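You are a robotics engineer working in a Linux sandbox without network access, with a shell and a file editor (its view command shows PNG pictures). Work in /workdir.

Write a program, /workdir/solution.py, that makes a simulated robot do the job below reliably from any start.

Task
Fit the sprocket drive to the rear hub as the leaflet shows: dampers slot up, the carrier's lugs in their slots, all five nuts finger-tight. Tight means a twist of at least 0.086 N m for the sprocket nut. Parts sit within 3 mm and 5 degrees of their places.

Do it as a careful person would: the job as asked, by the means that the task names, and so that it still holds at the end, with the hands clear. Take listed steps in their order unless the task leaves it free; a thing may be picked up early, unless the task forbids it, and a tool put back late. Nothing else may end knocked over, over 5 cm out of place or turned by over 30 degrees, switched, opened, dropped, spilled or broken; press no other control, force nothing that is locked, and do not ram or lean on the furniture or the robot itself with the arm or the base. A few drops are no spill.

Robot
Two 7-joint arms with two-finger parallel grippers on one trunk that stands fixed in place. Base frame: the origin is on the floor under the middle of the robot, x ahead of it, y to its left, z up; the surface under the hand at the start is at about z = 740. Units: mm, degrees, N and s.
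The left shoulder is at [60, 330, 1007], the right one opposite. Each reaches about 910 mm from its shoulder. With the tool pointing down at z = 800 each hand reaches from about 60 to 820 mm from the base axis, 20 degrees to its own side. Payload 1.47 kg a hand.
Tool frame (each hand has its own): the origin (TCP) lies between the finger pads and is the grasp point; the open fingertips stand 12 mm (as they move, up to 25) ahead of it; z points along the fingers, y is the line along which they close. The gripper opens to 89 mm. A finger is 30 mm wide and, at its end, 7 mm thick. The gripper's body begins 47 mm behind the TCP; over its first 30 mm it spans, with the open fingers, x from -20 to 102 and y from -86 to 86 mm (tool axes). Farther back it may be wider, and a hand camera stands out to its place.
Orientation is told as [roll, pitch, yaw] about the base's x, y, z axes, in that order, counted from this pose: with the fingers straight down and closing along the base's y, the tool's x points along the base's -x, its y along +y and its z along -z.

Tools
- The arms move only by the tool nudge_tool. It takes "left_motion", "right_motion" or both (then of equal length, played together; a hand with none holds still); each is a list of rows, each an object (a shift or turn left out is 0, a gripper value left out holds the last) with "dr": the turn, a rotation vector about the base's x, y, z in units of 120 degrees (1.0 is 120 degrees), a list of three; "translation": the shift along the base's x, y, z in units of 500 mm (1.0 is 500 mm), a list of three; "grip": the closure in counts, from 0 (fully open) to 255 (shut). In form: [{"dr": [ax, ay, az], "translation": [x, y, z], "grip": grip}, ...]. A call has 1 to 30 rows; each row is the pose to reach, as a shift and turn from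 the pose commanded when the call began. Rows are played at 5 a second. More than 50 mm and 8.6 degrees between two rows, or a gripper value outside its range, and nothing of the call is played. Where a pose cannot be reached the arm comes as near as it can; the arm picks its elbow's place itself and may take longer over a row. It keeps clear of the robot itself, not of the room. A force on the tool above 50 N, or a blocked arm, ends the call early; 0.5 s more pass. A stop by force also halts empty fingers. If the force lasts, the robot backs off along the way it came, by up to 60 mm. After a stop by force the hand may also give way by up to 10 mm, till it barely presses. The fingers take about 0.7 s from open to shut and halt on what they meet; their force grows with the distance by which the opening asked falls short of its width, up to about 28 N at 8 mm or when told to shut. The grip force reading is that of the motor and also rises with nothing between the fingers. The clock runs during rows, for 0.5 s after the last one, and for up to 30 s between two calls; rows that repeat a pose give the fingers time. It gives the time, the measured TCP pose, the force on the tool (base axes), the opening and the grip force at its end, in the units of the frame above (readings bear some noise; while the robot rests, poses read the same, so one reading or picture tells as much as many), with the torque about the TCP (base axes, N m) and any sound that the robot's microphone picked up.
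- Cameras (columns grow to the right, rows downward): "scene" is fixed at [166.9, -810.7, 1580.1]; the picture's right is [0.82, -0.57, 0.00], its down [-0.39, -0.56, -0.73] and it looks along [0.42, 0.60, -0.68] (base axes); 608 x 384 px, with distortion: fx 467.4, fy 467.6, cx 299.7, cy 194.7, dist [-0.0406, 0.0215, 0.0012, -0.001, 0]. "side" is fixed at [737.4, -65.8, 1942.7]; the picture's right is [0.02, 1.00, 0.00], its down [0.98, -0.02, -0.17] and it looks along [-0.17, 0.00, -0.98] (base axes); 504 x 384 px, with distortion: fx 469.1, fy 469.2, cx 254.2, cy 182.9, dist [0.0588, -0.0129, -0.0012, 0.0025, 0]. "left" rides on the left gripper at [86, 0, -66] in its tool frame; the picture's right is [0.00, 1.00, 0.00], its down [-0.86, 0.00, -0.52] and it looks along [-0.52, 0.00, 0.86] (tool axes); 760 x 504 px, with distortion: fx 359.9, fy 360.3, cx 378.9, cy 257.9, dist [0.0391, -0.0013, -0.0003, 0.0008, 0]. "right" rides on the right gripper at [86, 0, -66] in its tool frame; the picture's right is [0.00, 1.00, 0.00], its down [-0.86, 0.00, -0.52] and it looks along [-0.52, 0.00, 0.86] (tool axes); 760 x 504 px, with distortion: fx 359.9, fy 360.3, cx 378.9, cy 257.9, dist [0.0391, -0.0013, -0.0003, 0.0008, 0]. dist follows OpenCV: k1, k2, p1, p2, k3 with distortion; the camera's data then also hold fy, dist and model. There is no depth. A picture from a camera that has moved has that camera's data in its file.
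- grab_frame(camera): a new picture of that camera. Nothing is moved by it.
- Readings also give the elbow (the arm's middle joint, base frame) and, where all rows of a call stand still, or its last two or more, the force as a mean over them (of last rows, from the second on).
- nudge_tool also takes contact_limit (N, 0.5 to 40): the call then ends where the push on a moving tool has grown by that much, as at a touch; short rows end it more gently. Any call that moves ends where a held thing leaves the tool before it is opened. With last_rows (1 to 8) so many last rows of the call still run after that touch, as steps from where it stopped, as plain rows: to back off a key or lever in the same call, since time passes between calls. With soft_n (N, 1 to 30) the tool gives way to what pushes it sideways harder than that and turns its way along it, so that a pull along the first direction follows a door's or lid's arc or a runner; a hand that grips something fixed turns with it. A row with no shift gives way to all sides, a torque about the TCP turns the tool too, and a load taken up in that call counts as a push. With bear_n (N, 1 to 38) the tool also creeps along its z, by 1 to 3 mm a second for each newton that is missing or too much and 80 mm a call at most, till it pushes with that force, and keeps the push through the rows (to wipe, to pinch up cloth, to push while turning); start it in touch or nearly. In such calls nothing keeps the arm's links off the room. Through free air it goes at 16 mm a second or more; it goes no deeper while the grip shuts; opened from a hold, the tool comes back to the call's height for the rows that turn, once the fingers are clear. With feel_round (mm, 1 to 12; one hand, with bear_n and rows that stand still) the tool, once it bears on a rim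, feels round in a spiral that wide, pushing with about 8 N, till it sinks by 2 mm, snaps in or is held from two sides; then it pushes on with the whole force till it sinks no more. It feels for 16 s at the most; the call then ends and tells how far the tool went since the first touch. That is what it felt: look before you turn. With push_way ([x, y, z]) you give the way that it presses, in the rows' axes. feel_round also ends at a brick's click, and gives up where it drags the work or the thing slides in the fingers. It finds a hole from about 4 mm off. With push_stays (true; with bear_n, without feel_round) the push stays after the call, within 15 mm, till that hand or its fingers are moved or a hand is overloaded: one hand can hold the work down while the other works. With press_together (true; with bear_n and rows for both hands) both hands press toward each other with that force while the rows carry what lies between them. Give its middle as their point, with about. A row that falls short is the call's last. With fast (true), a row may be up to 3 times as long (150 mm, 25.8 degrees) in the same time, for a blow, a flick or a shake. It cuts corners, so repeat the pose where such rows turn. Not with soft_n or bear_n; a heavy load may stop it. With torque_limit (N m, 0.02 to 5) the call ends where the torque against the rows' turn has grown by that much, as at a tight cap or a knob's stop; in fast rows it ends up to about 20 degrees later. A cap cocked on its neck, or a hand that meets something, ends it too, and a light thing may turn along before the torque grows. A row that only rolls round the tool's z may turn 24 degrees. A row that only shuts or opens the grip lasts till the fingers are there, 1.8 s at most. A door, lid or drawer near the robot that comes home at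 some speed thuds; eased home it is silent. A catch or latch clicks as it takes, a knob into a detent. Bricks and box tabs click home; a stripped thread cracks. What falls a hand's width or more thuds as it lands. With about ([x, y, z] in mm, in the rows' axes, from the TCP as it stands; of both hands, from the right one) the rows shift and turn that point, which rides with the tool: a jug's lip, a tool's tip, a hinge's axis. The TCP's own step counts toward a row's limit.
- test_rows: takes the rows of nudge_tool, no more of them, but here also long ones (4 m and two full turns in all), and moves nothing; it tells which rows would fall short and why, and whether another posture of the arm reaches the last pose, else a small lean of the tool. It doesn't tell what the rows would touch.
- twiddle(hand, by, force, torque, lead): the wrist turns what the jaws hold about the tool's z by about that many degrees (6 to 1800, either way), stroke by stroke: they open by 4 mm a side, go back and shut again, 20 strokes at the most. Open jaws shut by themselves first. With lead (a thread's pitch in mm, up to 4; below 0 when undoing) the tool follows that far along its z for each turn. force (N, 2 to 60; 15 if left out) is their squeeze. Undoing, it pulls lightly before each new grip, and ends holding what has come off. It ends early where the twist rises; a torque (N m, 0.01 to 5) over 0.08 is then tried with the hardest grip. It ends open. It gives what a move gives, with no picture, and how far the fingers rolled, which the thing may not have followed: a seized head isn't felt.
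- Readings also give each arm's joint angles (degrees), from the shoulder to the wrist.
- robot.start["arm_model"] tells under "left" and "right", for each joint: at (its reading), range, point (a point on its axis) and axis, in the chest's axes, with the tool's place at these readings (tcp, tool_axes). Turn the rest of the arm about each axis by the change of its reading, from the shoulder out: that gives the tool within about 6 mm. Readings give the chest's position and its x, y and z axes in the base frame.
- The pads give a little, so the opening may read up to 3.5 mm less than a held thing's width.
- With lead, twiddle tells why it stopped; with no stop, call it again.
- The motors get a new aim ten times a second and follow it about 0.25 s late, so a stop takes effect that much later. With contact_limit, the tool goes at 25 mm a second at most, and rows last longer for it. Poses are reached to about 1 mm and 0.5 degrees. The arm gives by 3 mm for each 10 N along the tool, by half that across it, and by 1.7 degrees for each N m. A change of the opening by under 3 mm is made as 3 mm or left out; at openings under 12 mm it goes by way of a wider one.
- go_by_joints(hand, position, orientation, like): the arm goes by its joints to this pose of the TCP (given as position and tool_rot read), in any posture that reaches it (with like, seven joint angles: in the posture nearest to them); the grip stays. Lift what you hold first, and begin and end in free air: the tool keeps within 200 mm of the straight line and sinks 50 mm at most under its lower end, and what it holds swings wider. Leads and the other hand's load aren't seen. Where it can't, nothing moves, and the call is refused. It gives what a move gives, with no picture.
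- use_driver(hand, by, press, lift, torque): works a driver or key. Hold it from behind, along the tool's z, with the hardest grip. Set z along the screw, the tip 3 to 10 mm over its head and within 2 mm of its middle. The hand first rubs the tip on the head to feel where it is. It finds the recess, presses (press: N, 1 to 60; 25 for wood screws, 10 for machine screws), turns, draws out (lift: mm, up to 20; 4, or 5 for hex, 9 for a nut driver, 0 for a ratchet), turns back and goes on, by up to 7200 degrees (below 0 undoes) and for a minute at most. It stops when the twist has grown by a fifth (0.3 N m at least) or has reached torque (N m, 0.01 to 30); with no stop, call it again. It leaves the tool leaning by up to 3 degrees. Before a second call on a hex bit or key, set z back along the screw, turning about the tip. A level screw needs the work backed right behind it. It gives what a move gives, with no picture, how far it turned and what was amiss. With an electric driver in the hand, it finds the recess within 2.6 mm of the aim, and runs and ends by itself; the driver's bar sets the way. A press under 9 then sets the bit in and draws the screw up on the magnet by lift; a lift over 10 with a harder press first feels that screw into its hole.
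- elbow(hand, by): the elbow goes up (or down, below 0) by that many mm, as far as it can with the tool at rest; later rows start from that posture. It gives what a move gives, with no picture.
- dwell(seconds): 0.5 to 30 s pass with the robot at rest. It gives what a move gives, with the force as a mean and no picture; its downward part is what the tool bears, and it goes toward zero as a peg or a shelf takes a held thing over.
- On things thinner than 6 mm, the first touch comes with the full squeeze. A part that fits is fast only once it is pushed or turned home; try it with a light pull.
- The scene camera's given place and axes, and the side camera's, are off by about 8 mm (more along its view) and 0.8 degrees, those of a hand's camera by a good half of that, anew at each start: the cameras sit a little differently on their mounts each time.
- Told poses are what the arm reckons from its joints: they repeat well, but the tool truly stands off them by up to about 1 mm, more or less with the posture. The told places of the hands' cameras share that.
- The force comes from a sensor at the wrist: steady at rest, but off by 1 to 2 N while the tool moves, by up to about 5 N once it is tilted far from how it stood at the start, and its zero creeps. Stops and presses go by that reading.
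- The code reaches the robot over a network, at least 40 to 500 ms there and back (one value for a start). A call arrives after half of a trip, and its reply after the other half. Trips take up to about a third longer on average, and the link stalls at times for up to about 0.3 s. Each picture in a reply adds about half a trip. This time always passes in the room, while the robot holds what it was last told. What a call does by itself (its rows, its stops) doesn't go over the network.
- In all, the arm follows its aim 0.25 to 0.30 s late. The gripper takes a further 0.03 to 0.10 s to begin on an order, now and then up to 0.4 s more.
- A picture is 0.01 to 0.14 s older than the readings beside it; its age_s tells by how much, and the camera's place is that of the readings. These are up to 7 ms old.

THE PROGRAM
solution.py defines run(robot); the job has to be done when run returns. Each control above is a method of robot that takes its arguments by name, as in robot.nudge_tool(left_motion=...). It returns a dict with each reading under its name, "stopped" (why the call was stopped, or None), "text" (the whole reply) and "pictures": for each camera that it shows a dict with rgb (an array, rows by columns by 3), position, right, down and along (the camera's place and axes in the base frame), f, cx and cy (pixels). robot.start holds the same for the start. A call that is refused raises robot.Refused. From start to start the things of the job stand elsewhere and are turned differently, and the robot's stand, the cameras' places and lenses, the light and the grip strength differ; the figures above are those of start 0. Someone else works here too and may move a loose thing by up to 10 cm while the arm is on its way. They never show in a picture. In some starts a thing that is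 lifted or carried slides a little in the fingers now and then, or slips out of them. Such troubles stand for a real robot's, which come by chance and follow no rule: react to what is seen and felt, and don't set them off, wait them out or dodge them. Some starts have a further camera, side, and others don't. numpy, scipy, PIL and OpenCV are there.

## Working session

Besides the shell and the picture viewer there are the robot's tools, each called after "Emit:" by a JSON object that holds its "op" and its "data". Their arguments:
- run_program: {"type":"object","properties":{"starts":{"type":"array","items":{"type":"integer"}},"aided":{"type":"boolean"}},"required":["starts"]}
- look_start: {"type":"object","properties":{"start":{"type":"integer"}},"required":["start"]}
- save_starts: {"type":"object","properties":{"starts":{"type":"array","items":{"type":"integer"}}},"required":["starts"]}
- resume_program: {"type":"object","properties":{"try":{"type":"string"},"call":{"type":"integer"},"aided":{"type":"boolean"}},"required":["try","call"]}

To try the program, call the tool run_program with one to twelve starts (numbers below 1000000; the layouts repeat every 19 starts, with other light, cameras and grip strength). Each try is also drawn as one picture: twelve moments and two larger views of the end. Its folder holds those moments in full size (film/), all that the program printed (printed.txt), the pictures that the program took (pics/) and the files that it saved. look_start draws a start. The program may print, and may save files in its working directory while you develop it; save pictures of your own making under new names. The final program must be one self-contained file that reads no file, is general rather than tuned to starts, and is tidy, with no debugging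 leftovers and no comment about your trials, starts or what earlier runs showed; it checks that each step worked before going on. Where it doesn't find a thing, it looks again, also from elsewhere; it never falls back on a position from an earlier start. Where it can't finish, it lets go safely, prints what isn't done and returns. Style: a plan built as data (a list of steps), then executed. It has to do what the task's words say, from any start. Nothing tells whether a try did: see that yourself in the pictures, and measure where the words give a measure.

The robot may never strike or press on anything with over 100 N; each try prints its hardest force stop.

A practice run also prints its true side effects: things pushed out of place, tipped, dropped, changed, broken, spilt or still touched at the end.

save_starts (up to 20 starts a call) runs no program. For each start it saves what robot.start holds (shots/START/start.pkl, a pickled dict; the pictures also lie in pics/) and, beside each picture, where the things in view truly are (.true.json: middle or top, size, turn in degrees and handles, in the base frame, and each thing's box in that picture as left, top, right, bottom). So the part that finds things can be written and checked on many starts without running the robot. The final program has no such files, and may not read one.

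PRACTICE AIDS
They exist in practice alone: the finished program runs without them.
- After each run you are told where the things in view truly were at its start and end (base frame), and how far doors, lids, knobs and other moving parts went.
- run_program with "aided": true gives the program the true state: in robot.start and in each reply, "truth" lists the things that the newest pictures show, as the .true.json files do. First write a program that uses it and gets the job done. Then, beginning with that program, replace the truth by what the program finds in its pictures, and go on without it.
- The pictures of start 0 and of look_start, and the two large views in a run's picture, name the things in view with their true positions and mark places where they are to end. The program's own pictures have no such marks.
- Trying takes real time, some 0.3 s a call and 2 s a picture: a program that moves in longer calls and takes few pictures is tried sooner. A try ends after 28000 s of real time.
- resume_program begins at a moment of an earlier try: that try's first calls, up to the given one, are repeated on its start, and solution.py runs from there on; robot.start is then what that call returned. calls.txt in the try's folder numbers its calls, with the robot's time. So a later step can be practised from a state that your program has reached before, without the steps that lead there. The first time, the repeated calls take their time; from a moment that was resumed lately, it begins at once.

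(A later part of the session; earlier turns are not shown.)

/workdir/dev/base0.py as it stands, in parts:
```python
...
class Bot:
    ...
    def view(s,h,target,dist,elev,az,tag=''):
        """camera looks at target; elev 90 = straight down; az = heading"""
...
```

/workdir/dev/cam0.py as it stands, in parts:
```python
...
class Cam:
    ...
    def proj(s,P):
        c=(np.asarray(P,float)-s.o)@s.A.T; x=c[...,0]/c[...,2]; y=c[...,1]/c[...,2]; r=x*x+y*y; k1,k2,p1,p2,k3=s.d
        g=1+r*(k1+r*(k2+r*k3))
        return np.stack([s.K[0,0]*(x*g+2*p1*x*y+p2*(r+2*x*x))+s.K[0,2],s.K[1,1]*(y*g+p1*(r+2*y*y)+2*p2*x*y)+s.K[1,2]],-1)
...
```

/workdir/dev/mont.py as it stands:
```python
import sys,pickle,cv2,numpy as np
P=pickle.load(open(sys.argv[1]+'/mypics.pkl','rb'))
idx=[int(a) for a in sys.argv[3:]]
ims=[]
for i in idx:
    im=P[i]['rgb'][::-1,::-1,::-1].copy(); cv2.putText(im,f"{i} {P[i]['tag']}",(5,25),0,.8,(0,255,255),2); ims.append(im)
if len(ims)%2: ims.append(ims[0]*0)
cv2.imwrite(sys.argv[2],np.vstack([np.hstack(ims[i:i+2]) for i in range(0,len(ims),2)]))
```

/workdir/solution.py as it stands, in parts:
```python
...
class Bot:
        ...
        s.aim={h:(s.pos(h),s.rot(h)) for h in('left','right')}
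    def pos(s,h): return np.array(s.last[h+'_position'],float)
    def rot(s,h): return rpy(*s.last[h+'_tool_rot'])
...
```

```bash
cd /workdir; head -3 runs/003_start4/printed.txt | sed "s/'truth'.*//" | cut -c1-900; grep -E '^[lr] ' runs/003_start4/printed.txt | sed -E 's/ p \[[^]]*\]//; s/ M \[[^]]*\]//' | sed -n '2,15p;34,45p;48,58p' | cut -c1-150;  grep -E '^[lr] ' runs/003_start4/printed.txt | sed -E 's/ rot \[[^]]*\]//; s/ M \[[^]]*\]//; s/ q \[.*//' | sed -n '60,86p' | grep -B1 dwell;  python3 dev/mont.py runs/003_start4 v/a.png 12 24 26 33 35 36
```

```text
{'stopped': None, 'text': 'left hand would fall short: row 2 (row 2: the arm is stretched; short by 311.0 mm and 0.0 degrees; no clear posture reaches the last pose from here)', 'left hand would fall short': 'row 2 (row 2: the arm is stretched; short by 311.0 mm and 0.0 degrees; no clear posture reaches the last pose from here)', 
{'stopped': None, 'text': 'every row is in reach', 'every row is in reach': '', 
{'stopped': None, 'text': 'left hand would fall short: row 1 (row 1: joint 7 at its end (1 is at the shoulder); short by 11.0 mm and 27.0 degrees; another posture of the arm reaches the last pose)', 'left hand would fall short': 'row 1 (row 1: joint 7 at its end (1 is at the shoulder); short by 11.0 mm and 27.0 degrees; another posture of the arm reaches the last pose)', 
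r move t 4.3 e [ 0.2 -0.1  0.5] rot [-0.1, 0.1, 0.0] F [-0.1, -0.4, 0.2] o 88.7 0.1 q [  61    4  -20  106    2   70 -140] 
r dwell t 5.4 e [-0.2 -0.4  0.3] rot [0.0, 0.0, 0.0] F [0.0, -0.5, 0.0] o 88.7 0.0 q [  61    4  -20  107    2   69 -140] 
r move t 7.8 e [-0.2  0.3  0.3] rot [-0.1, 0.0, -60.2] F [-0.4, -0.1, 0.2] o 88.7 0.0 q [ 61   7 -20 112   3  62 -80] 
r dwell t 8.9 e [-0.3  0.2  0. ] rot [-0.1, 0.0, -60.0] F [-0.2, -0.1, 0.2] o 88.7 0.0 q [ 61   7 -20 112   3  62 -80] 
r move t 11.3 e [-0.2 -0.6  0.3] rot [0.0, 0.2, -120.3] F [-0.1, -0.2, 0.1] o 88.7 0.1 q [ 62   4 -21 107   2  69 -19] 
r dwell t 12.4 e [-0.3 -0.6 -0.2] rot [0.0, 0.1, -120.2] F [-0.1, -0.1, 0.1] o 88.7 0.0 q [ 62   4 -21 107   2  69 -20] 
r move t 14.8 e [-0.2  0.4 -0.4] rot [0.1, -0.1, 179.8] F [0.2, -0.1, -0.1] o 88.7 0.0 q [ 70   7 -30 112   4  62  39] 
r dwell t 15.8 e [-0.1  0.2  0.1] rot [0.0, -0.1, 180.0] F [0.3, -0.2, 0.1] o 88.7 0.1 q [ 70   7 -30 112   4  62  39] 
r move t 18.2 e [-0.2 -0.1 -0.3] rot [0.1, 0.0, 120.0] F [0.2, -0.1, -0.2] o 88.7 0.1 q [ 71   5 -31 107   3  69 100] 
r dwell t 19.3 e [-0.1 -0.  -0.2] rot [-0.1, -0.1, 120.0] F [-0.2, -0.3, 0.0] o 88.7 0.1 q [ 71   5 -31 107   3  69 100] 
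r move t 21.7 e [ 0.3 -0.1 -0.3] rot [0.0, 0.2, 60.0] F [-0.1, -0.2, 0.0] o 88.7 0.1 q [ 72   7 -31 112   4  62 158] 
r dwell t 22.8 e [ 0.4 -0.1  0. ] rot [0.0, 0.1, 60.2] F [0.0, -0.2, 0.0] o 88.7 0.1 q [ 72   7 -31 112   4  62 158] 
r dwell t 25.5 e [ 0.4 -0.1  0. ] rot [0.0, 0.1, 60.2] F [0.0, -0.2, 0.0] o 88.7 0.1 q [ 72   7 -31 112   4  62 158] 
r move t 30.0 e [-0.2  0.  -0.8] rot [-0.3, 0.2, -149.8] F [-0.1, 0.3, 0.1] o 88.7 0.1 q [ 74 -54 -49 126 -38  95   5] 
l move t 66.8 e [-0.6  0.1 -0.3] rot [0.2, -0.1, 60.1] F [0.1, 0.0, 0.0] o 88.7 0.0 q [ 89 -69 -50 123 -49 108 -73] 
l move t 67.6 e [-0.1  0.1 -0.3] rot [0.2, -0.1, 60.1] F [0.0, 0.0, -0.2] o 88.7 0.1 q [ 89 -69 -50 123 -49 108 -73] 
l move t 68.4 e [ 0.4  0.1 -0.3] rot [0.2, -0.1, 60.1] F [0.0, 0.1, -0.2] o 88.7 0.0 q [ 89 -69 -50 123 -49 108 -73] 
l move t 69.3 e [-0.4  0.2 -0.2] rot [0.2, -0.1, 60.1] F [0.0, 0.1, -0.1] o 88.7 0.1 q [ 89 -70 -50 124 -49 108 -73] 
l move t 70.1 e [-0.4 -0.3 -0.2] rot [0.2, -0.1, 60.1] F [0.1, 0.2, 0.0] o 88.7 0.0 q [ 89 -69 -50 124 -49 108 -73] 
l move t 71.0 e [-0.4  0.2 -0.2] rot [0.2, -0.1, 60.1] F [0.0, 0.1, 0.0] o 88.7 0.0 q [ 89 -69 -50 124 -49 108 -73] 
l move t 71.8 e [-0.5  0.2 -0.3] rot [0.2, -0.1, 60.1] F [0.0, 0.2, 0.0] o 88.7 0.1 q [ 89 -70 -50 124 -49 108 -73] 
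l move t 72.7 e [-0.2  0.2 -0.4] rot [0.2, -0.1, 60.1] F [0.1, 0.1, 0.0] o 88.7 0.1 q [ 89 -70 -50 124 -49 108 -73] 
l move t 73.5 e [-0.2  0.1 -0.3] rot [0.2, -0.1, 60.1] F [0.0, 0.1, -0.1] o 88.7 0.1 q [ 89 -70 -50 124 -49 108 -73] 
r move t 76.9 e [0.2 0.4 0.3] rot [0.0, 0.1, -170.3] F [0.3, -0.3, 0.3] o 88.7 0.1 q [ 91 -28 -52 118 -22  81  36] 
r move t 80.1 e [-0.1  0.2 -0.1] rot [-0.1, 0.1, 90.0] F [-0.2, -0.2, 0.5] o 88.7 0.1 q [ 72 -20 -38 118 -13  78 128] 
r move t 82.0 e [ 0.1  0.  -0.2] rot [0.0, -44.6, 89.9] F [-0.3, -0.1, 0.6] o 88.7 0.0 q [ 96 -22 -58 133  31  34 104] 
l grip 60 t 85.9 e [-0.4  0.5 -0.2] rot [0.0, 0.1, 89.9] F [-0.1, 0.1, 0.1] o 68.0 0.0 q [106 -58 -73 136 -56  78 -27] 
l grip 120 t 87.3 e [-0.4  0.5 -0.2] rot [0.0, 0.1, 89.9] F [0.0, 0.2, 0.2] o 46.7 0.1 q [106 -58 -73 136 -56  78 -27] 
l grip 160 t 88.6 e [-0.4  0.5 -0.2] rot [0.0, 0.1, 90.0] F [-0.1, 0.1, 0.2] o 32.9 0.0 q [106 -58 -73 136 -56  78 -27] 
l grip 200 t 89.9 e [-0.4  0.5 -0.2] rot [0.0, 0.1, 90.0] F [0.0, 0.2, 0.2] o 18.8 0.2 q [106 -58 -73 136 -56  78 -27] 
l grip 230 t 91.2 e [-0.4  0.5 -0.2] rot [0.0, 0.1, 90.0] F [0.0, 0.2, 0.1] o 8.0 0.0 q [106 -58 -73 136 -56  78 -27] 
l grip 255 t 92.7 e [-0.4  0.5 -0.2] rot [0.0, 0.1, 90.0] F [0.1, 0.2, 0.3] o 0.0 23.0 q [106 -58 -73 136 -56  78 -27] 
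l grip 160 t 94.3 e [-0.4  0.5 -0.2] rot [0.0, 0.1, 90.0] F [0.0, 0.1, 0.1] o 32.9 0.1 q [106 -58 -73 136 -56  78 -27] 
l move t 97.3 e [-0.3  0.5 -0.2] rot [-0.2, 0.1, -180.0] F [-0.1, 0.0, 0.1] o 32.9 0.0 q [ 97 -39 -71 138 -42  64  53] 
l move t 98.9 e [-0.6  0.3 -0.1] rot [0.1, 0.1, 179.8] F [0.0, 0.1, 0.0] o 32.9 0.0 q [ 77 -48 -78 145 -54  63  37] 
l move t 102.3 e [-0.1  0.1 -0.1] rot [-0.1, 0.2, 90.0] F [0.1, 0.1, -0.1] o 32.9 0.0 q [ 82 -64 -78 143 -65  76 -45] 
l move t 104.0 e [ 0.   0.  -0.2] rot [0.0, 0.1, 90.0] F [0.1, 0.4, 0.1] o 32.9 0.1 q [ 43 -74 -79 162 -75  78 -65] 
l move t 108.6 p [299.8, 449.6, 763.8] e [-0.2 -0.4 18.8] F [0.2, 0.1, 0.1] o 0.0 23.0
l dwell t 109.7 p [299.7, 449.5, 763.8] e [-0.1 -0.1  0. ] F [0.1, 0.4, 0.3] o 0.0 23.1
--
l move t 114.8 p [300.5, 450.4, 765.0] e [ 0.5  0.4 20. ] F [0.2, 0.2, 0.0] o 18.8 0.0
l dwell t 115.9 p [300.5, 450.3, 765.0] e [ 0.  -0.1  0. ] F [0.1, 0.3, 0.2] o 18.8 0.0
--
l move t 121.0 p [300.0, 449.9, 764.3] e [ 0.  -0.1 19.3] F [0.3, 0.2, 0.4] o 32.9 0.0
l dwell t 122.1 p [299.9, 449.8, 764.3] e [-0.1 -0.1  0. ] F [0.1, 0.3, 0.2] o 32.9 0.0
--
l move t 127.6 p [299.9, 450.6, 761.6] e [-0.1  0.6 16.6] F [0.6, 0.5, 0.4] o 54.0 0.0
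l dwell t 128.7 p [299.8, 450.5, 761.6] e [-0.1 -0.1  0. ] F [0.4, 0.4, 0.1] o 54.0 0.0
--
l move t 135.7 p [299.5, 449.4, 752.1] e [-0.5 -0.6  7.1] F [0.4, 0.2, 0.3] o 88.7 0.0
l dwell t 136.8 p [299.5, 449.3, 752.1] e [ 0.  -0.1  0. ] F [0.3, 0.3, 0.4] o 88.7 0.0
```

View /workdir/v/a.png

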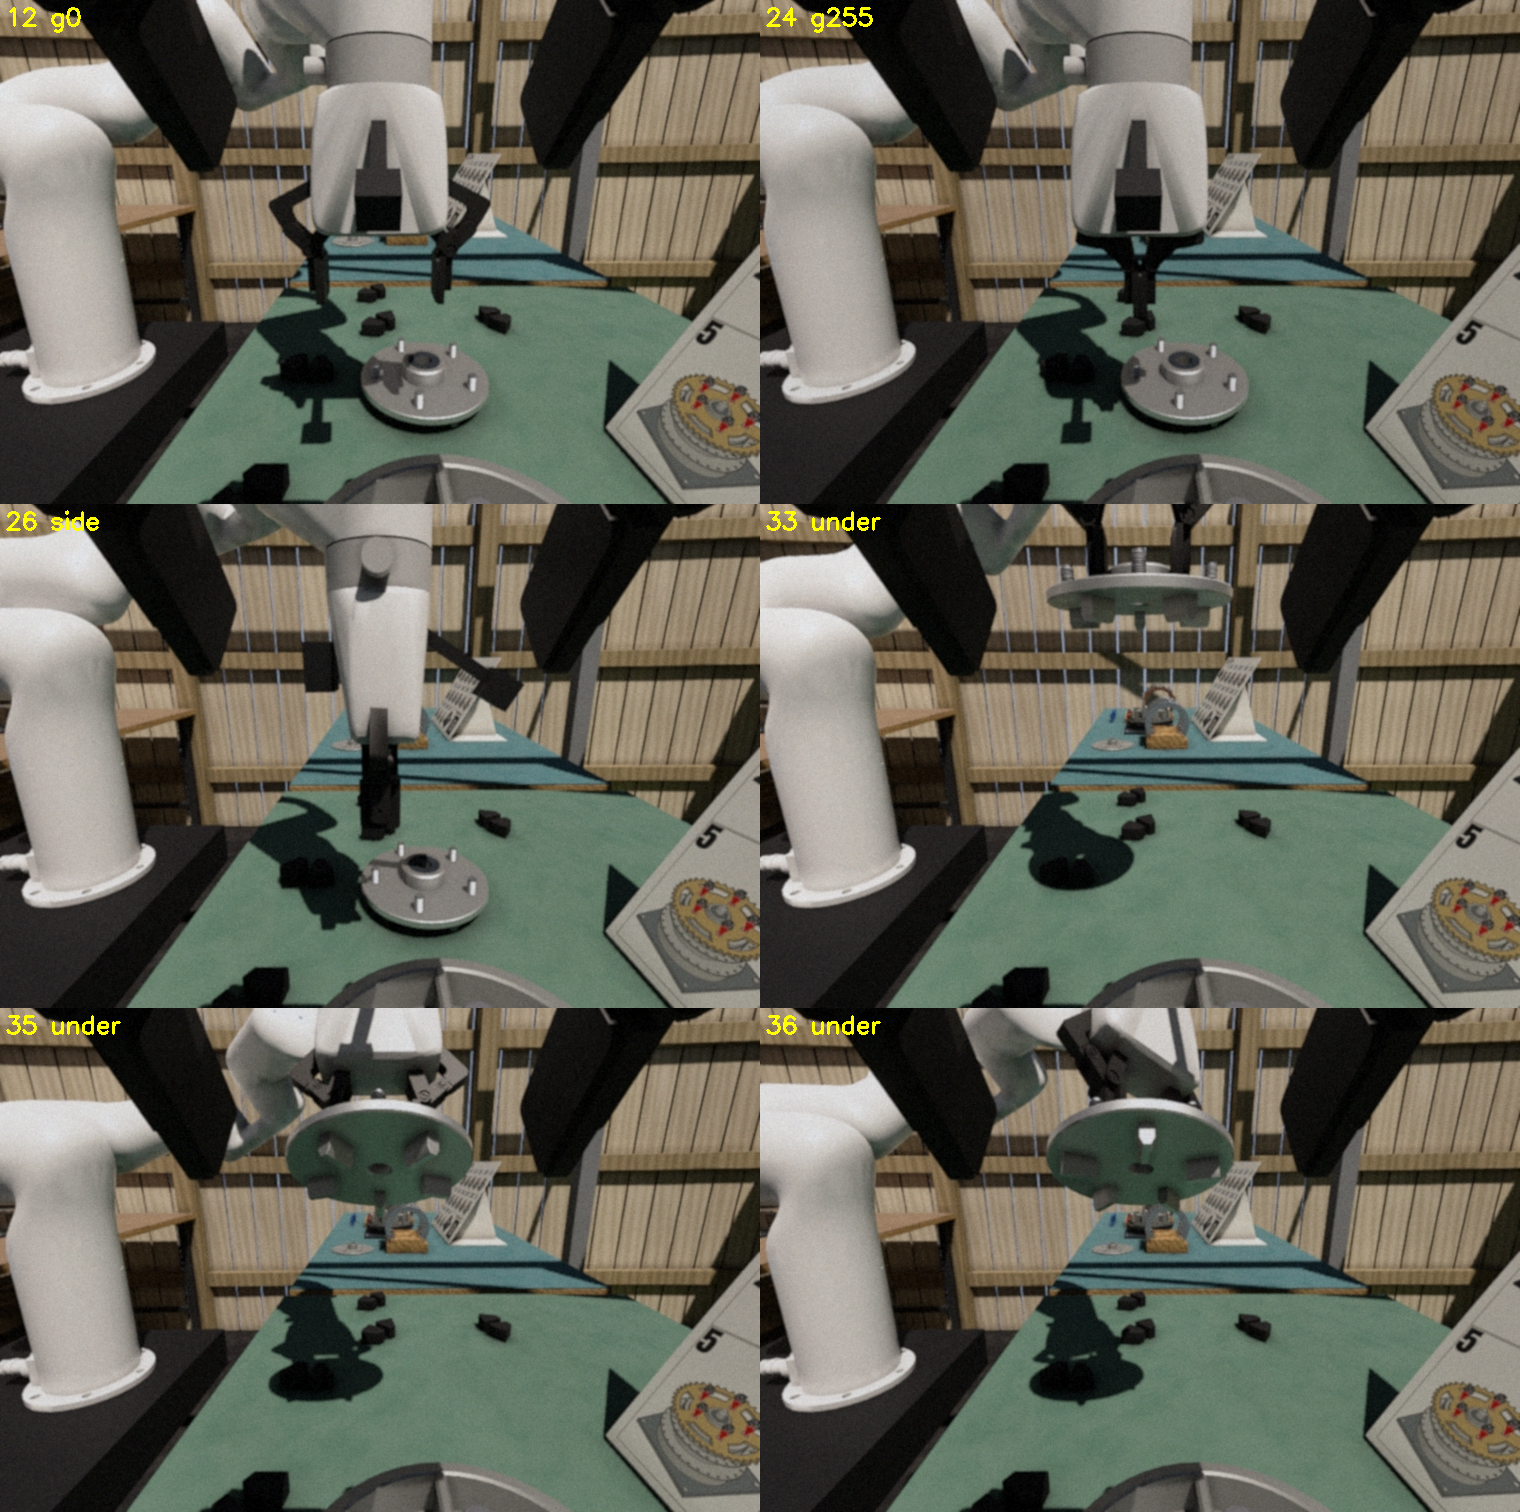

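```bash
cd /workdir
cd dev; python3 -c "
from cam0 import *
P=pickle.load(open('../runs/003_start4/mypics.pkl','rb')); C=[Cam(p) for p in P]
ims=[]
for i in (12,18,26):
    res=.5
    X,Z=np.meshgrid(420+np.arange(-130,130,res),900+np.arange(260,-40,-res))
    uv=C[i].proj(np.stack([X,X*0+200,Z],-1)).astype(np.float32)
    im=cv2.remap(P[i]['rgb'],uv[...,0],uv[...,1],cv2.INTER_CUBIC)
    im=((im/255.)**0.5*255).astype(np.uint8)
    im[::40,::3]=(255,255,0); im[::3,20::40]=(255,255,0); im[520,:]=(255,0,0); im[:,260]=(255,0,0)
    ims.append(im)
cv2.imwrite('../v/a.png',np.hstack(ims)[:,:,::-1])
"; cd ..; python3 dev/mont.py runs/003_start4 v/b.png 0 3 7 10 30 32; python3 -c "
import cv2
cv2.imwrite('v/b.png',cv2.resize(cv2.imread('v/b.png'),None,fx=.75,fy=.75,interpolation=cv2.INTER_AREA))"
```

```text
(no output)
```

View /workdir/v/a.png

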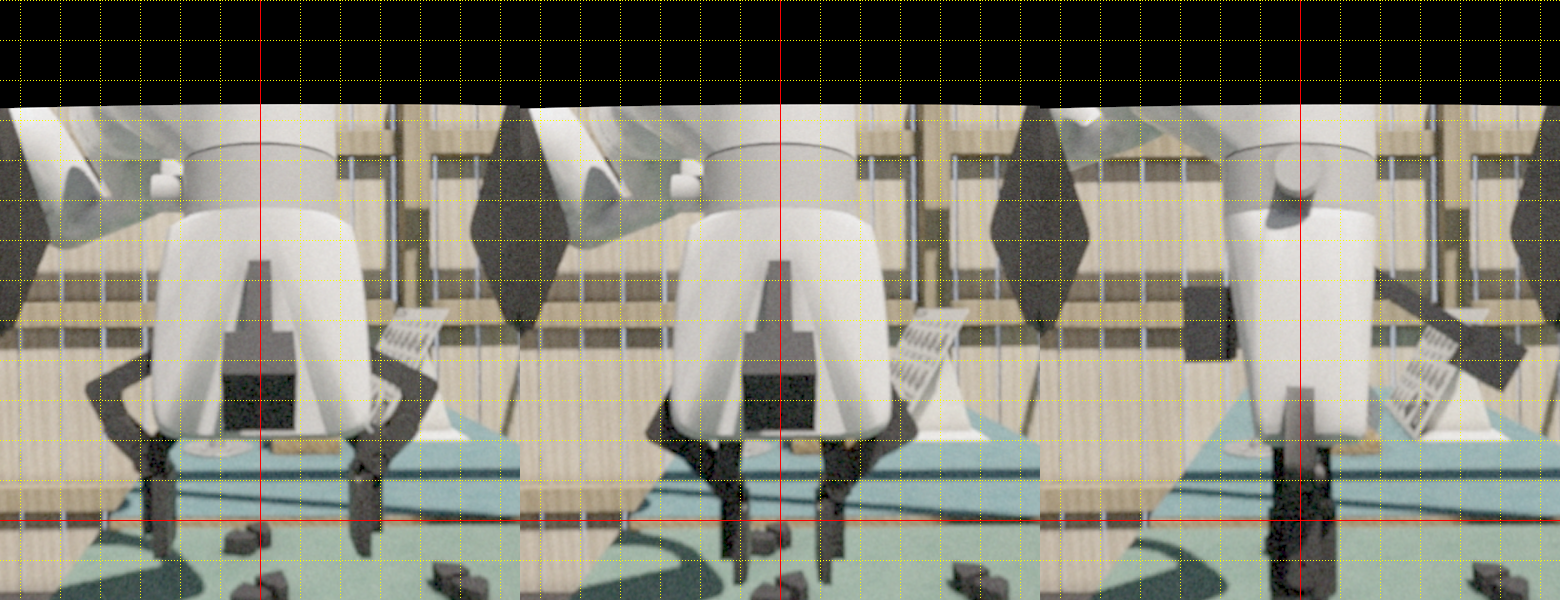

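View /workdir/v/b.png

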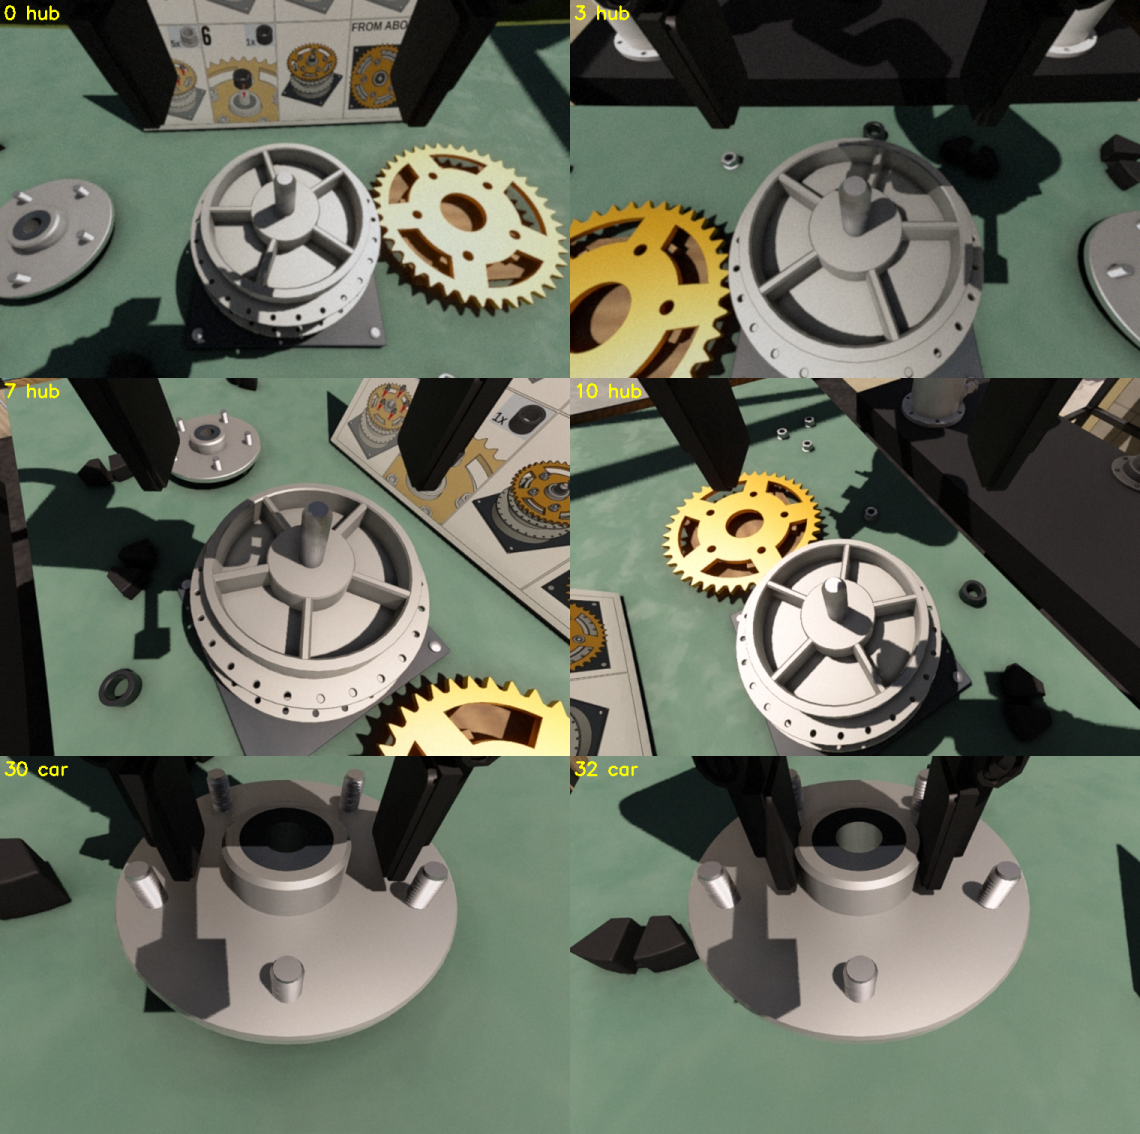

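```bash
cd /workdir; mkdir -p src
cat > src/a_geometry.py <<'E'
import math
from collections import namedtuple

import cv2
import numpy as np
from scipy import ndimage
from scipy.spatial.transform import Rotation

HANDS = ("left", "right")
TABLE_Z = 740.0
UP = np.array([0.0, 0.0, 1.0])
FIFTHS = 72.0 * np.arange(5)


# ---------------------------------------------------------------- poses (4 x 4)

def turn(vector):
    return Rotation.from_rotvec(np.asarray(vector, float), degrees=True).as_matrix()


def turn_between(a, b):
    """The rotation vector, in degrees, that takes pose a's axes to pose b's."""
    return Rotation.from_matrix(b[:3, :3] @ a[:3, :3].T).as_rotvec(degrees=True)


def pose(at=(0, 0, 0), yaw=0.0, axes=None):
    result = np.eye(4)
    c, s = math.cos(math.radians(yaw)), math.sin(math.radians(yaw))
    result[:3, :3] = [[c, -s, 0], [s, c, 0], [0, 0, 1]] if axes is None else axes
    result[:3, 3] = at
    return result


def inverse(frame):
    return pose(-frame[:3, 3] @ frame[:3, :3], axes=frame[:3, :3].T)


def apply(frame, points):
    return np.asarray(points, float) @ frame[:3, :3].T + frame[:3, 3]


def moved(frame, shift=(0, 0, 0), rotation=None):
    """The pose shifted, and turned about its own origin, in the outer axes."""
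    axes = frame[:3, :3] if rotation is None else turn(rotation) @ frame[:3, :3]
    return pose(frame[:3, 3] + shift, axes=axes)


def raised(frame, height):
    return moved(frame, height * UP)


def yaw_of(frame):
    return math.degrees(math.atan2(frame[1, 0], frame[0, 0]))


def tilt_of(frame):
    return math.degrees(math.acos(np.clip(frame[2, 2], -1, 1)))


def wrap(angle, period=360.0):
    return (angle + period / 2) % period - period / 2


def polar(radius, angle, z=0.0):
    a = np.radians(angle)
    return np.stack(np.broadcast_arrays(radius * np.cos(a), radius * np.sin(a), z), -1).astype(float)


def length(vector):
    return float(np.linalg.norm(vector))


def apart(a, b):
    """The level distance between two poses."""
    return length(a[:2, 3] - b[:2, 3])


E
cat > src/b_shapes.py <<'E'
# ---------------------------------------------------------------- shapes of the parts

def arc(radius, z, start=0.0, end=360.0, centre=(0, 0, 0), spacing=2.5):
    count = max(2, round(math.radians(end - start) * radius / spacing))
    angles = start + (end - start) * (np.arange(count) + 0.5) / count
    return np.hstack([polar(radius, angles, z) + centre, polar(1.0, angles + 90)])


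def line(a, b, spacing=2.0):
    a, b = np.asarray(a, float), np.asarray(b, float)
    count = max(2, round(length(b - a) / spacing))
    points = a + np.outer((np.arange(count) + 0.5) / count, b - a)
    return np.hstack([points, np.tile((b - a) / length(b - a), (count, 1))])


def repeated(curve, angles):
    return np.vstack([(curve.reshape(-1, 3) @ turn(a * UP).T).reshape(-1, 6) for a in angles])


def folded(points, period, phase=0.0):
    """Radius, and the coordinates in the nearest of the sectors that repeat round z."""
    radius = np.hypot(points[..., 0], points[..., 1])
    angle = np.radians(wrap(np.degrees(np.arctan2(points[..., 1], points[..., 0])) - phase, period))
    return radius, radius * np.cos(angle), np.abs(radius * np.sin(angle)), points[..., 2]


class Shape:
    """A part's edges (points with tangents), its upright cylinders and its solid."""

    STEPS = np.r_[1.2, 2.0, np.arange(3.0, 30, 2.0), np.arange(30.0, 150, 5.0)]

    def __init__(self, curves, posts, solid):
        self.curves, self.posts, self.solid = curves, posts, solid

    def edges(self, eye):
        """All edges, with the cylinders' outlines as they appear from the eye."""
        curves = list(self.curves)
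        for centre, radius, low, high in self.posts:
            way = (eye - centre)[:2]
            heading = math.degrees(math.atan2(way[1], way[0]))
            spread = math.degrees(math.acos(min(1.0, radius / max(length(way), 1e-6))))
            for side in (-spread, spread):
                foot = centre + polar(radius, heading + side)
                curves.append(line(foot + low * UP, foot + high * UP))
        return np.vstack(curves)

    def hides(self, points, eye):
        rays = eye - points
        rays /= np.linalg.norm(rays, axis=1, keepdims=True)
        return self.solid(points[:, None] + self.STEPS[:, None] * rays[:, None]).any(axis=1)


E
cat > src/d_views.py <<'E'
# ---------------------------------------------------------------- pictures

class View:
    """A hand camera's picture; mount is the shared correction of the camera's told pose."""

    def __init__(self, picture, mount, tool, opening):
        axes = np.array([picture["right"], picture["down"], picture["along"]], float).T
        self.told = pose(picture["position"], axes=Rotation.from_matrix(axes).as_matrix())
        self.mount, self.tool, self.opening = mount, tool, opening
        self.focal = np.array([picture["f"], picture.get("fy", picture["f"])], float)
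        self.middle = np.array([picture["cx"], picture["cy"]], float)
        self.dist = np.array(picture.get("dist", np.zeros(5)), float)
        self.rgb = np.asarray(picture["rgb"])
        self.smooth = cv2.GaussianBlur(self.rgb.astype(np.float32), (0, 0), 0.7)

    @property
    def camera(self):
        return self.told @ self.mount

    def project(self, points):
        local = apply(inverse(self.camera), points)
        depth = np.maximum(local[..., 2], 1.0)
        x, y = np.clip(local[..., 0] / depth, -2, 2), np.clip(local[..., 1] / depth, -2, 2)
        k1, k2, p1, p2, k3 = self.dist
        r2 = np.minimum(x * x + y * y, 2.2)
        gain = 1 + r2 * (k1 + r2 * (k2 + r2 * k3))
        bent = np.stack([x * gain + 2 * p1 * x * y + p2 * (r2 + 2 * x * x),
                         y * gain + 2 * p2 * x * y + p1 * (r2 + 2 * y * y)], -1)
        return bent * self.focal + self.middle

    def on_plane(self, pixels, z):
        matrix = np.array([[self.focal[0], 0, self.middle[0]], [0, self.focal[1], self.middle[1]], [0, 0, 1]])
        flat = cv2.undistortPoints(np.asarray(pixels, float).reshape(-1, 1, 2), matrix, self.dist)[:, 0]
        camera = self.camera
        rays = np.c_[flat, np.ones(len(flat))] @ camera[:3, :3].T
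        return camera[:3, 3] + rays * ((z - camera[2, 3]) / np.minimum(rays[:, 2:], -1e-3))

    def shows(self, pixels):
        rows, columns = self.rgb.shape[:2]
        return (pixels[...,0]>4)&(pixels[...,0]<columns-5)&(pixels[...,1]>4)&(pixels[...,1]<rows-5)&~((pixels[...,1]>325)&(abs(pixels[...,0]-380)>135))


def sample(image, pixels):
    grid = np.asarray(pixels, np.float32)
    flat = grid.reshape(-1, grid.shape[-2], 2)
    values = cv2.remap(image, flat, None, cv2.INTER_LINEAR)
    return values.reshape(grid.shape[:-1] + image.shape[2:])


Edges = namedtuple("Edges", "points pixels normals index")


def visible_edges(view, shape, frame, others=()):
    """The shape's edge points that the view shows; others are (shape, pose) that may hide them."""
    eye = view.camera[:3, 3]
    edges = shape.edges(apply(inverse(frame), eye))
    points = apply(frame, edges[:, :3])
    pixels = view.project(points)
    along = view.project(points + 0.5 * edges[:, 3:] @ frame[:3, :3].T) - pixels
    size = np.linalg.norm(along, axis=1)
    keep = view.shows(pixels) & (size > 0.2 * np.median(size))
    for cover, place in [(shape, frame), *others]:
        back = inverse(place)
        keep[keep] = ~cover.hides(apply(back, points[keep]), apply(back, eye))
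    normals = along[keep][:, ::-1] * [1, -1] / size[keep, None]
    return Edges(points[keep], pixels[keep], normals, np.flatnonzero(keep))


def find_edges(view, edges, reach):
    """For each edge point, the offset along its normal to the picture's edge, and its strength."""
    steps = np.arange(-reach - 1, reach + 1.01, 0.5)
    across = edges.pixels[:, None] + steps[:, None] * edges.normals[:, None]
    beside = edges.normals[:, None, ::-1] * [1, -1]
    profile = sum(sample(view.smooth, across + k * beside) for k in (-1.2, 0, 1.2)) / 3
    slope = np.linalg.norm(profile[:, 2:] - profile[:, :-2], axis=2)
    contrast = slope / (2.5 + 0.03 * profile[:, 1:-1].mean(axis=2))
    before, here, after = slope[:, :-2], slope[:, 1:-1], slope[:, 2:]
    strength = (contrast ** 2 / (1 + contrast ** 2))[:, 1:-1] * ((here >= before) & (here > after))
    best = np.argmax(strength * np.exp(-0.7 * (steps[2:-2] / reach) ** 2), axis=1)
    pick = (np.arange(len(best)), best)
    bend = np.minimum(before[pick] - 2 * here[pick] + after[pick], -1e-6)
    fraction = np.clip(0.5 * (before[pick] - after[pick]) / bend, -0.5, 0.5)
    return steps[2:-2][best] + 0.5 * fraction, strength[pick]


def pixel_gradients(view, edges):
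    """Pixels along each edge's normal for a millimetre along each base axis."""
    shifted = view.project(edges.points[:, None] + 0.2 * np.eye(3)) - edges.pixels[:, None]
    return np.einsum("nij,nj->ni", shifted, edges.normals) / 0.2


E
cat > dev/load.py <<'E'
import glob,pickle,os
exec(''.join(open(f).read() for f in sorted(glob.glob('/workdir/src/*.py'))))
DOWN_=np.diag([-1.,1,-1])
def mkview(p,mounts,hand=None):
    h=hand or p.get('hand'); st=p['state']
    tool=pose(st[h+'_position'],axes=Rotation.from_euler('xyz',st[h+'_tool_rot'],degrees=True).as_matrix()@DOWN_)
    v=View(p,mounts[h],tool,st[h+'_opening']); v.hand=h; return v
def draw(v,shape,T,others=(),sc=2,pad=20,gamma=.7,size=None):
    e=visible_edges(v,shape,T,others)
    if len(e.pixels)==0: return np.zeros((size or 100,size or 100,3),np.uint8)
    c=(e.pixels.min(0)+e.pixels.max(0))/2; half=(np.ptp(e.pixels,axis=0).max()/2+pad)
    if size: sc=size/2/half
    n=size or int(2*half*sc)
    M=np.array([[sc,0,n/2-c[0]*sc],[0,sc,n/2-c[1]*sc]])
    im=cv2.warpAffine(((v.rgb[:,:,::-1]/255.)**gamma*255).astype(np.uint8),M,(n,n),flags=cv2.INTER_CUBIC)
    for q in e.pixels@M[:,:2].T+M[:,2]: cv2.circle(im,(int(q[0]*8),int(q[1]*8)),7,(0,0,255),-1,cv2.LINE_AA,3)
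    return im[::-1,::-1].copy()
def sheet(ims,cols,name='/workdir/v/a.png'):
    ims=list(ims)
    while len(ims)%cols: ims.append(ims[0]*0)
    cv2.imwrite(name,np.vstack([np.hstack(ims[i:i+cols]) for i in range(0,len(ims),cols)]))
def dimfit(shape,Ts,groups,mounts,free,reaches,fitdims=True,fitmount=True,names=None,fixz=(0,),verbose=True):
    """groups: list of view lists, one for each pose in Ts"""
    lab=np.concatenate([np.full(len(c),i) for i,c in enumerate(shape.curves)]); nc=len(shape.curves)
    tang=np.vstack(shape.curves)[:,3:]; keys=list(mounts); nT=len(Ts); nm=len(keys)
    for it,reach in enumerate(reaches):
        last=it==len(reaches)-1
        J=[];r=[];w=[];vi=[];L=[]
        for k,(T,views) in enumerate(zip(Ts,groups)):
          for v in views:
            e=visible_edges(v,shape,T); off,s=find_edges(v,e,reach); g=pixel_gradients(v,e)
            j=np.zeros((len(off),6*nT+6*nm+2*nc)); j[:,6*k:6*k+3]=g; j[:,6*k+3:6*k+6]=np.radians(np.cross(e.points-T[:3,3],g))
            C=v.camera; m=6*nT+6*[i for i,a in enumerate(keys) if mounts[a] is v.mount][0]
            j[:,m:m+3]=-g@C[:3,:3]; j[:,m+3:m+6]=-np.radians(np.cross(e.points-C[:3,3],g))@C[:3,:3]
            ok=np.flatnonzero(e.index<len(lab)); l=lab[e.index[ok]]
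            out=np.cross(tang[e.index[ok]],UP)@T[:3,:3].T
            j[ok,6*nT+6*nm+2*l]=(g[ok]*out).sum(1); j[ok,6*nT+6*nm+2*l+1]=g[ok]@T[:3,2]
            ll=np.full(len(off),-1); ll[ok]=l
            J.append(j);r.append(off);w.append(s);vi.append(np.full(len(off),len(vi)));L.append(ll)
        J=np.vstack(J);r=np.concatenate(r);w=np.concatenate(w);vi=np.concatenate(vi);L=np.concatenate(L)
        sig=np.r_[np.tile(free,nT),np.tile([5,5,5,.6,.6,.6],nm)*fitmount,np.full(2*nc,2. if (last and fitdims) else 0)]+1e-5
        for i in fixz: sig[6*nT+6*nm+2*i+1]=1e-5
        x=np.zeros(len(sig))
        for _ in range(8):
            W=w/(1+((r-J@x)/max(.5,reach/4))**2)**2
            x=np.linalg.solve(J.T@(J*W[:,None])+np.diag(1/sig**2),J.T@(W*r))
        for k in range(nT): Ts[k]=moved(Ts[k],x[6*k:6*k+3],x[6*k+3:6*k+6])
        for i,a in enumerate(keys):
            m=6*nT+6*i; mounts[a][:]=mounts[a]@pose(x[m:m+3],axes=turn(x[m+3:m+6]))
    res=r-J@x
    if verbose:
        for T in Ts: print('pose',T[:3,3].round(2),round(yaw_of(T),2),'tilt',round(tilt_of(T),2))
        for a in keys: print(a,mounts[a][:3,3].round(2),turn_between(np.eye(4),mounts[a]).round(2))
        print('median res',[round(float(np.median(abs(res[(vi==i)&(w>.5)]))),2) for i in range(vi.max()+1)])
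        if fitdims:
            for i in range(nc): print(i,names[i] if names else '', 'out,dz',x[6*nT+6*nm+2*i:][:2].round(2),'n',(L==i).sum(),'good',round(float(((abs(res)<.8)*w)[L==i].mean()),2) if (L==i).any() else 0)
    return Ts
E
cat > dev/t1.py <<'E'
from load import *
O=np.zeros(3)
def hub_solid(p):
    r,x,y,z=folded(p,72)
    top=np.where(r<8.3,50,np.where((r<29)|((r>66.3)&(r<71.7))|((y<2.3)&(r<70)),0,np.where(r<70,-24,np.where(r<88,-30,-200))))
    return z<top-.3
def hub():
    return Shape([arc(72,0),arc(66,0),arc(29.5,0),repeated(np.vstack([line([32,-2.5,0],[64,-2.5,0]),line([64,2.5,0],[32,2.5,0])]),FIFTHS),arc(88,-30),arc(66,-24),arc(29.5,-24),arc(72,-30)],[(O,8.5,5,42)],hub_solid)
if __name__=='__main__':
    P=pickle.load(open('../runs/003_start4/mypics.pkl','rb'))
    mounts={h:np.eye(4) for h in HANDS}; V=[mkview(p,mounts) for p in P[:12]]
    S=hub(); Ts=[pose([450,0,855],92)]
    Ts=dimfit(S,Ts,[V],mounts,[9,9,9,0,0,9],[14,12,10,8,6,5,4,4,4])
    sheet([draw(V[i],S,Ts[0],size=500) for i in (0,1,3,6,7,10)],3)
E
cd dev; python3 t1.py
```

```text
pose [450.89   2.66 846.08] 97.49 tilt 0.0
left [-11.05  -7.5   12.01] [-0.08  4.28 -7.07]
right [-11.34  -1.61   8.65] [ 0.25  4.02 -6.2 ]
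median res [0.74, 0.85, 1.03, 1.15, 0.88, 0.86, 0.46, 0.43, 0.53, 0.47, 0.49, 0.66]
0  out,dz [-0.28 -0.  ] n 2171 good 0.51
1  out,dz [-0.04 -0.03] n 1992 good 0.56
2  out,dz [-0.25  0.09] n 786 good 0.49
3  out,dz [-0.09 -0.42] n 1864 good 0.48
4  out,dz [-0.06  3.54] n 1670 good 0.54
5  out,dz [-0.69  1.72] n 1311 good 0.53
6  out,dz [0.4  1.86] n 295 good 0.56
7  out,dz [-0.1  -1.49] n 421 good 0.39
```

View /workdir/v/a.png

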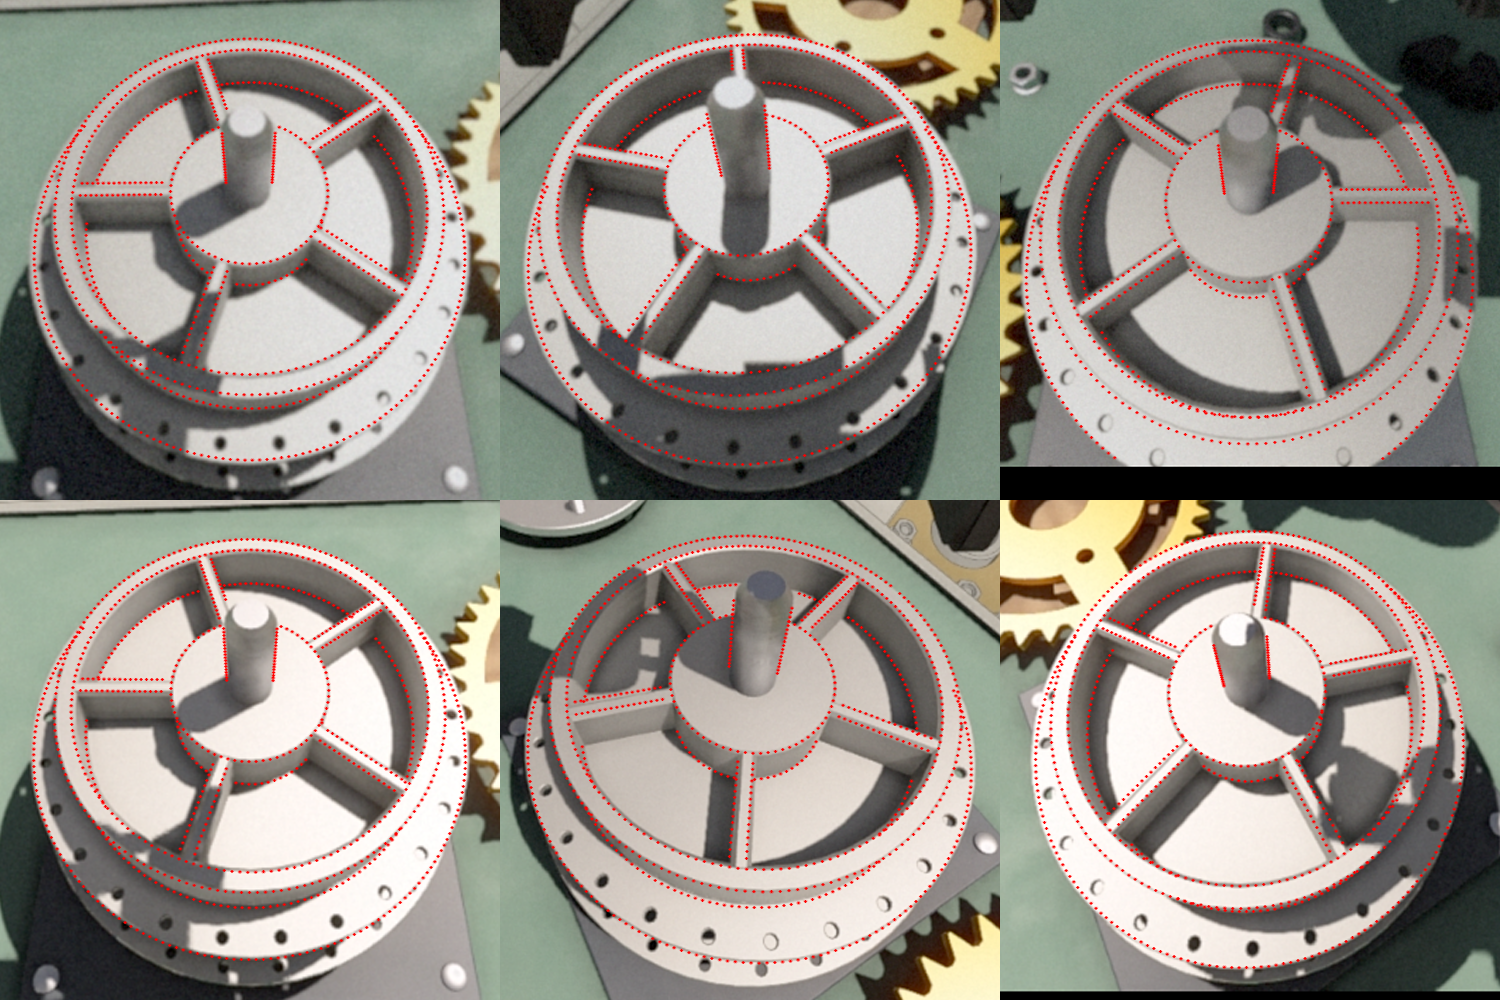

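```bash
cd /workdir/dev; python3 - <<'E'
s=open('load.py').read()
s=s.replace("        x=np.zeros(len(sig))\n","        x=np.zeros(len(sig)); x0=x.copy()\n        if fitmount: x0[6*nT:6*nT+6*nm]=-np.concatenate([np.r_[mounts[a][:3,3],turn_between(np.eye(4),mounts[a])] for a in keys])\n")
s=s.replace("J.T@(W*r))","J.T@(W*r)+x0/sig**2)").replace("[5,5,5,.6,.6,.6]","[.6,.6,.6,.07,.07,.07]")
s+='''
def scan(views,T,shape,rs,zs,a0=0,a1=360,rep=(0,),centre=(0,0,0)):
    """edge strength of circles over (r,z)"""
    out=np.zeros((len(zs),len(rs)))
    ang=np.concatenate([np.linspace(a0,a1,90//len(rep),endpoint=False)+k for k in rep])
    for v in views:
        g=np.log(v.smooth+15)
        for i,z in enumerate(zs):
            P=polar(rs[:,None],ang[None],z)+centre; uv=v.project(apply(T,P)); t=v.project(apply(T,P+polar(.5,ang+90)))-uv
            n=t[...,::-1]*[1,-1]; n/=np.linalg.norm(n,axis=-1,keepdims=True)
            d=np.linalg.norm(sample(g,uv+.6*n)-sample(g,uv-.6*n),axis=-1)*v.shows(uv)
            out[i]+=(d/(d+.15)).mean(1)
    return out/len(views)
def peaks(o,rs,zs,n=12):
    m=(ndimage.maximum_filter(o,9)==o); ii=np.argwhere(m); ii=ii[np.argsort(-o[m])][:n]
    print([(round(float(rs[j]),2),round(float(zs[i]),2),round(float(o[i,j]),2)) for i,j in ii])
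def heat(o,rs,zs,sc=3):
    im=cv2.applyColorMap((o/o.max()*255).astype(np.uint8),cv2.COLORMAP_TURBO); im=cv2.resize(im,None,fx=sc,fy=sc,interpolation=0)
    for j in np.flatnonzero(abs(wrap(rs,10))<1e-6): im[::4,j*sc+sc//2]=255
    for i in np.flatnonzero(abs(wrap(zs,10))<1e-6): im[i*sc+sc//2,::4]=255
    return im[::-1]
'''
open('load.py','w').write(s)
E
cat > t1.py <<'E'
from load import *
O=np.zeros(3)
def hub_solid(p):
    r,x,y,z=folded(p,72)
    top=np.where(r<8.3,50,np.where((r<29)|((r>66.3)&(r<71.7))|((y<2.3)&(r<70)),-2,np.where(r<70,-24,np.where(r<88,-30,-200))))
    return z<top-.3
def hub():
    return Shape([arc(72,0),arc(66,0),arc(29.5,0),repeated(np.vstack([line([32,-2.5,-1],[64,-2.5,-1]),line([64,2.5,-1],[32,2.5,-1])]),FIFTHS)],[(O,8.5,5,42)],hub_solid)
if __name__=='__main__':
    P=pickle.load(open('../runs/003_start4/mypics.pkl','rb'))
    mounts={h:np.eye(4) for h in HANDS}; V=[mkview(p,mounts) for p in P[:12]]
    S=hub(); Ts=[pose([451,2,855],90)]
    Ts=dimfit(S,Ts,[V],mounts,[9,9,9,0,0,9],[14,12,10,8,6,5,4,4,4,3,3])
    rs=np.arange(0,100,.25); zs=np.arange(-40,60,.25)
    o=scan(V,Ts[0],S,rs,zs); peaks(o,rs,zs,20); cv2.imwrite('../v/a.png',heat(o,rs,zs,2))
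E
python3 t1.py
```

```text
pose [4.5124e+02 1.7000e-01 8.5729e+02] 89.55 tilt 0.0
left [ 1.21 -2.08  1.92] [-0.02  0.12 -0.14]
right [ 0.35  2.12 -1.88] [-0.12 -0.    0.16]
median res [0.67, 0.89, 0.99, 0.97, 1.01, 1.02, 0.32, 0.34, 0.45, 0.42, 0.45, 0.56]
0  out,dz [-0.3  0. ] n 2171 good 0.52
1  out,dz [ 0.07 -0.18] n 1992 good 0.57
2  out,dz [-0.27  0.05] n 786 good 0.48
3  out,dz [-0.06 -0.35] n 1860 good 0.51
[(66.0, -2.25, 0.6), (66.0, -0.5, 0.6), (5.5, 48.0, 0.52), (88.25, -25.75, 0.5), (64.75, -20.75, 0.5), (29.75, 0.0, 0.46), (72.5, -0.5, 0.45), (8.5, 0.75, 0.4), (8.5, 43.25, 0.4), (72.5, -10.0, 0.39), (72.0, -36.0, 0.39), (72.0, -39.25, 0.39), (71.75, -31.75, 0.39), (65.5, 7.25, 0.38), (8.75, 5.0, 0.36), (8.75, 31.25, 0.35), (0.0, -14.25, 0.34), (8.75, 28.25, 0.34), (8.75, 25.75, 0.34), (1.0, -19.75, 0.33)]
```

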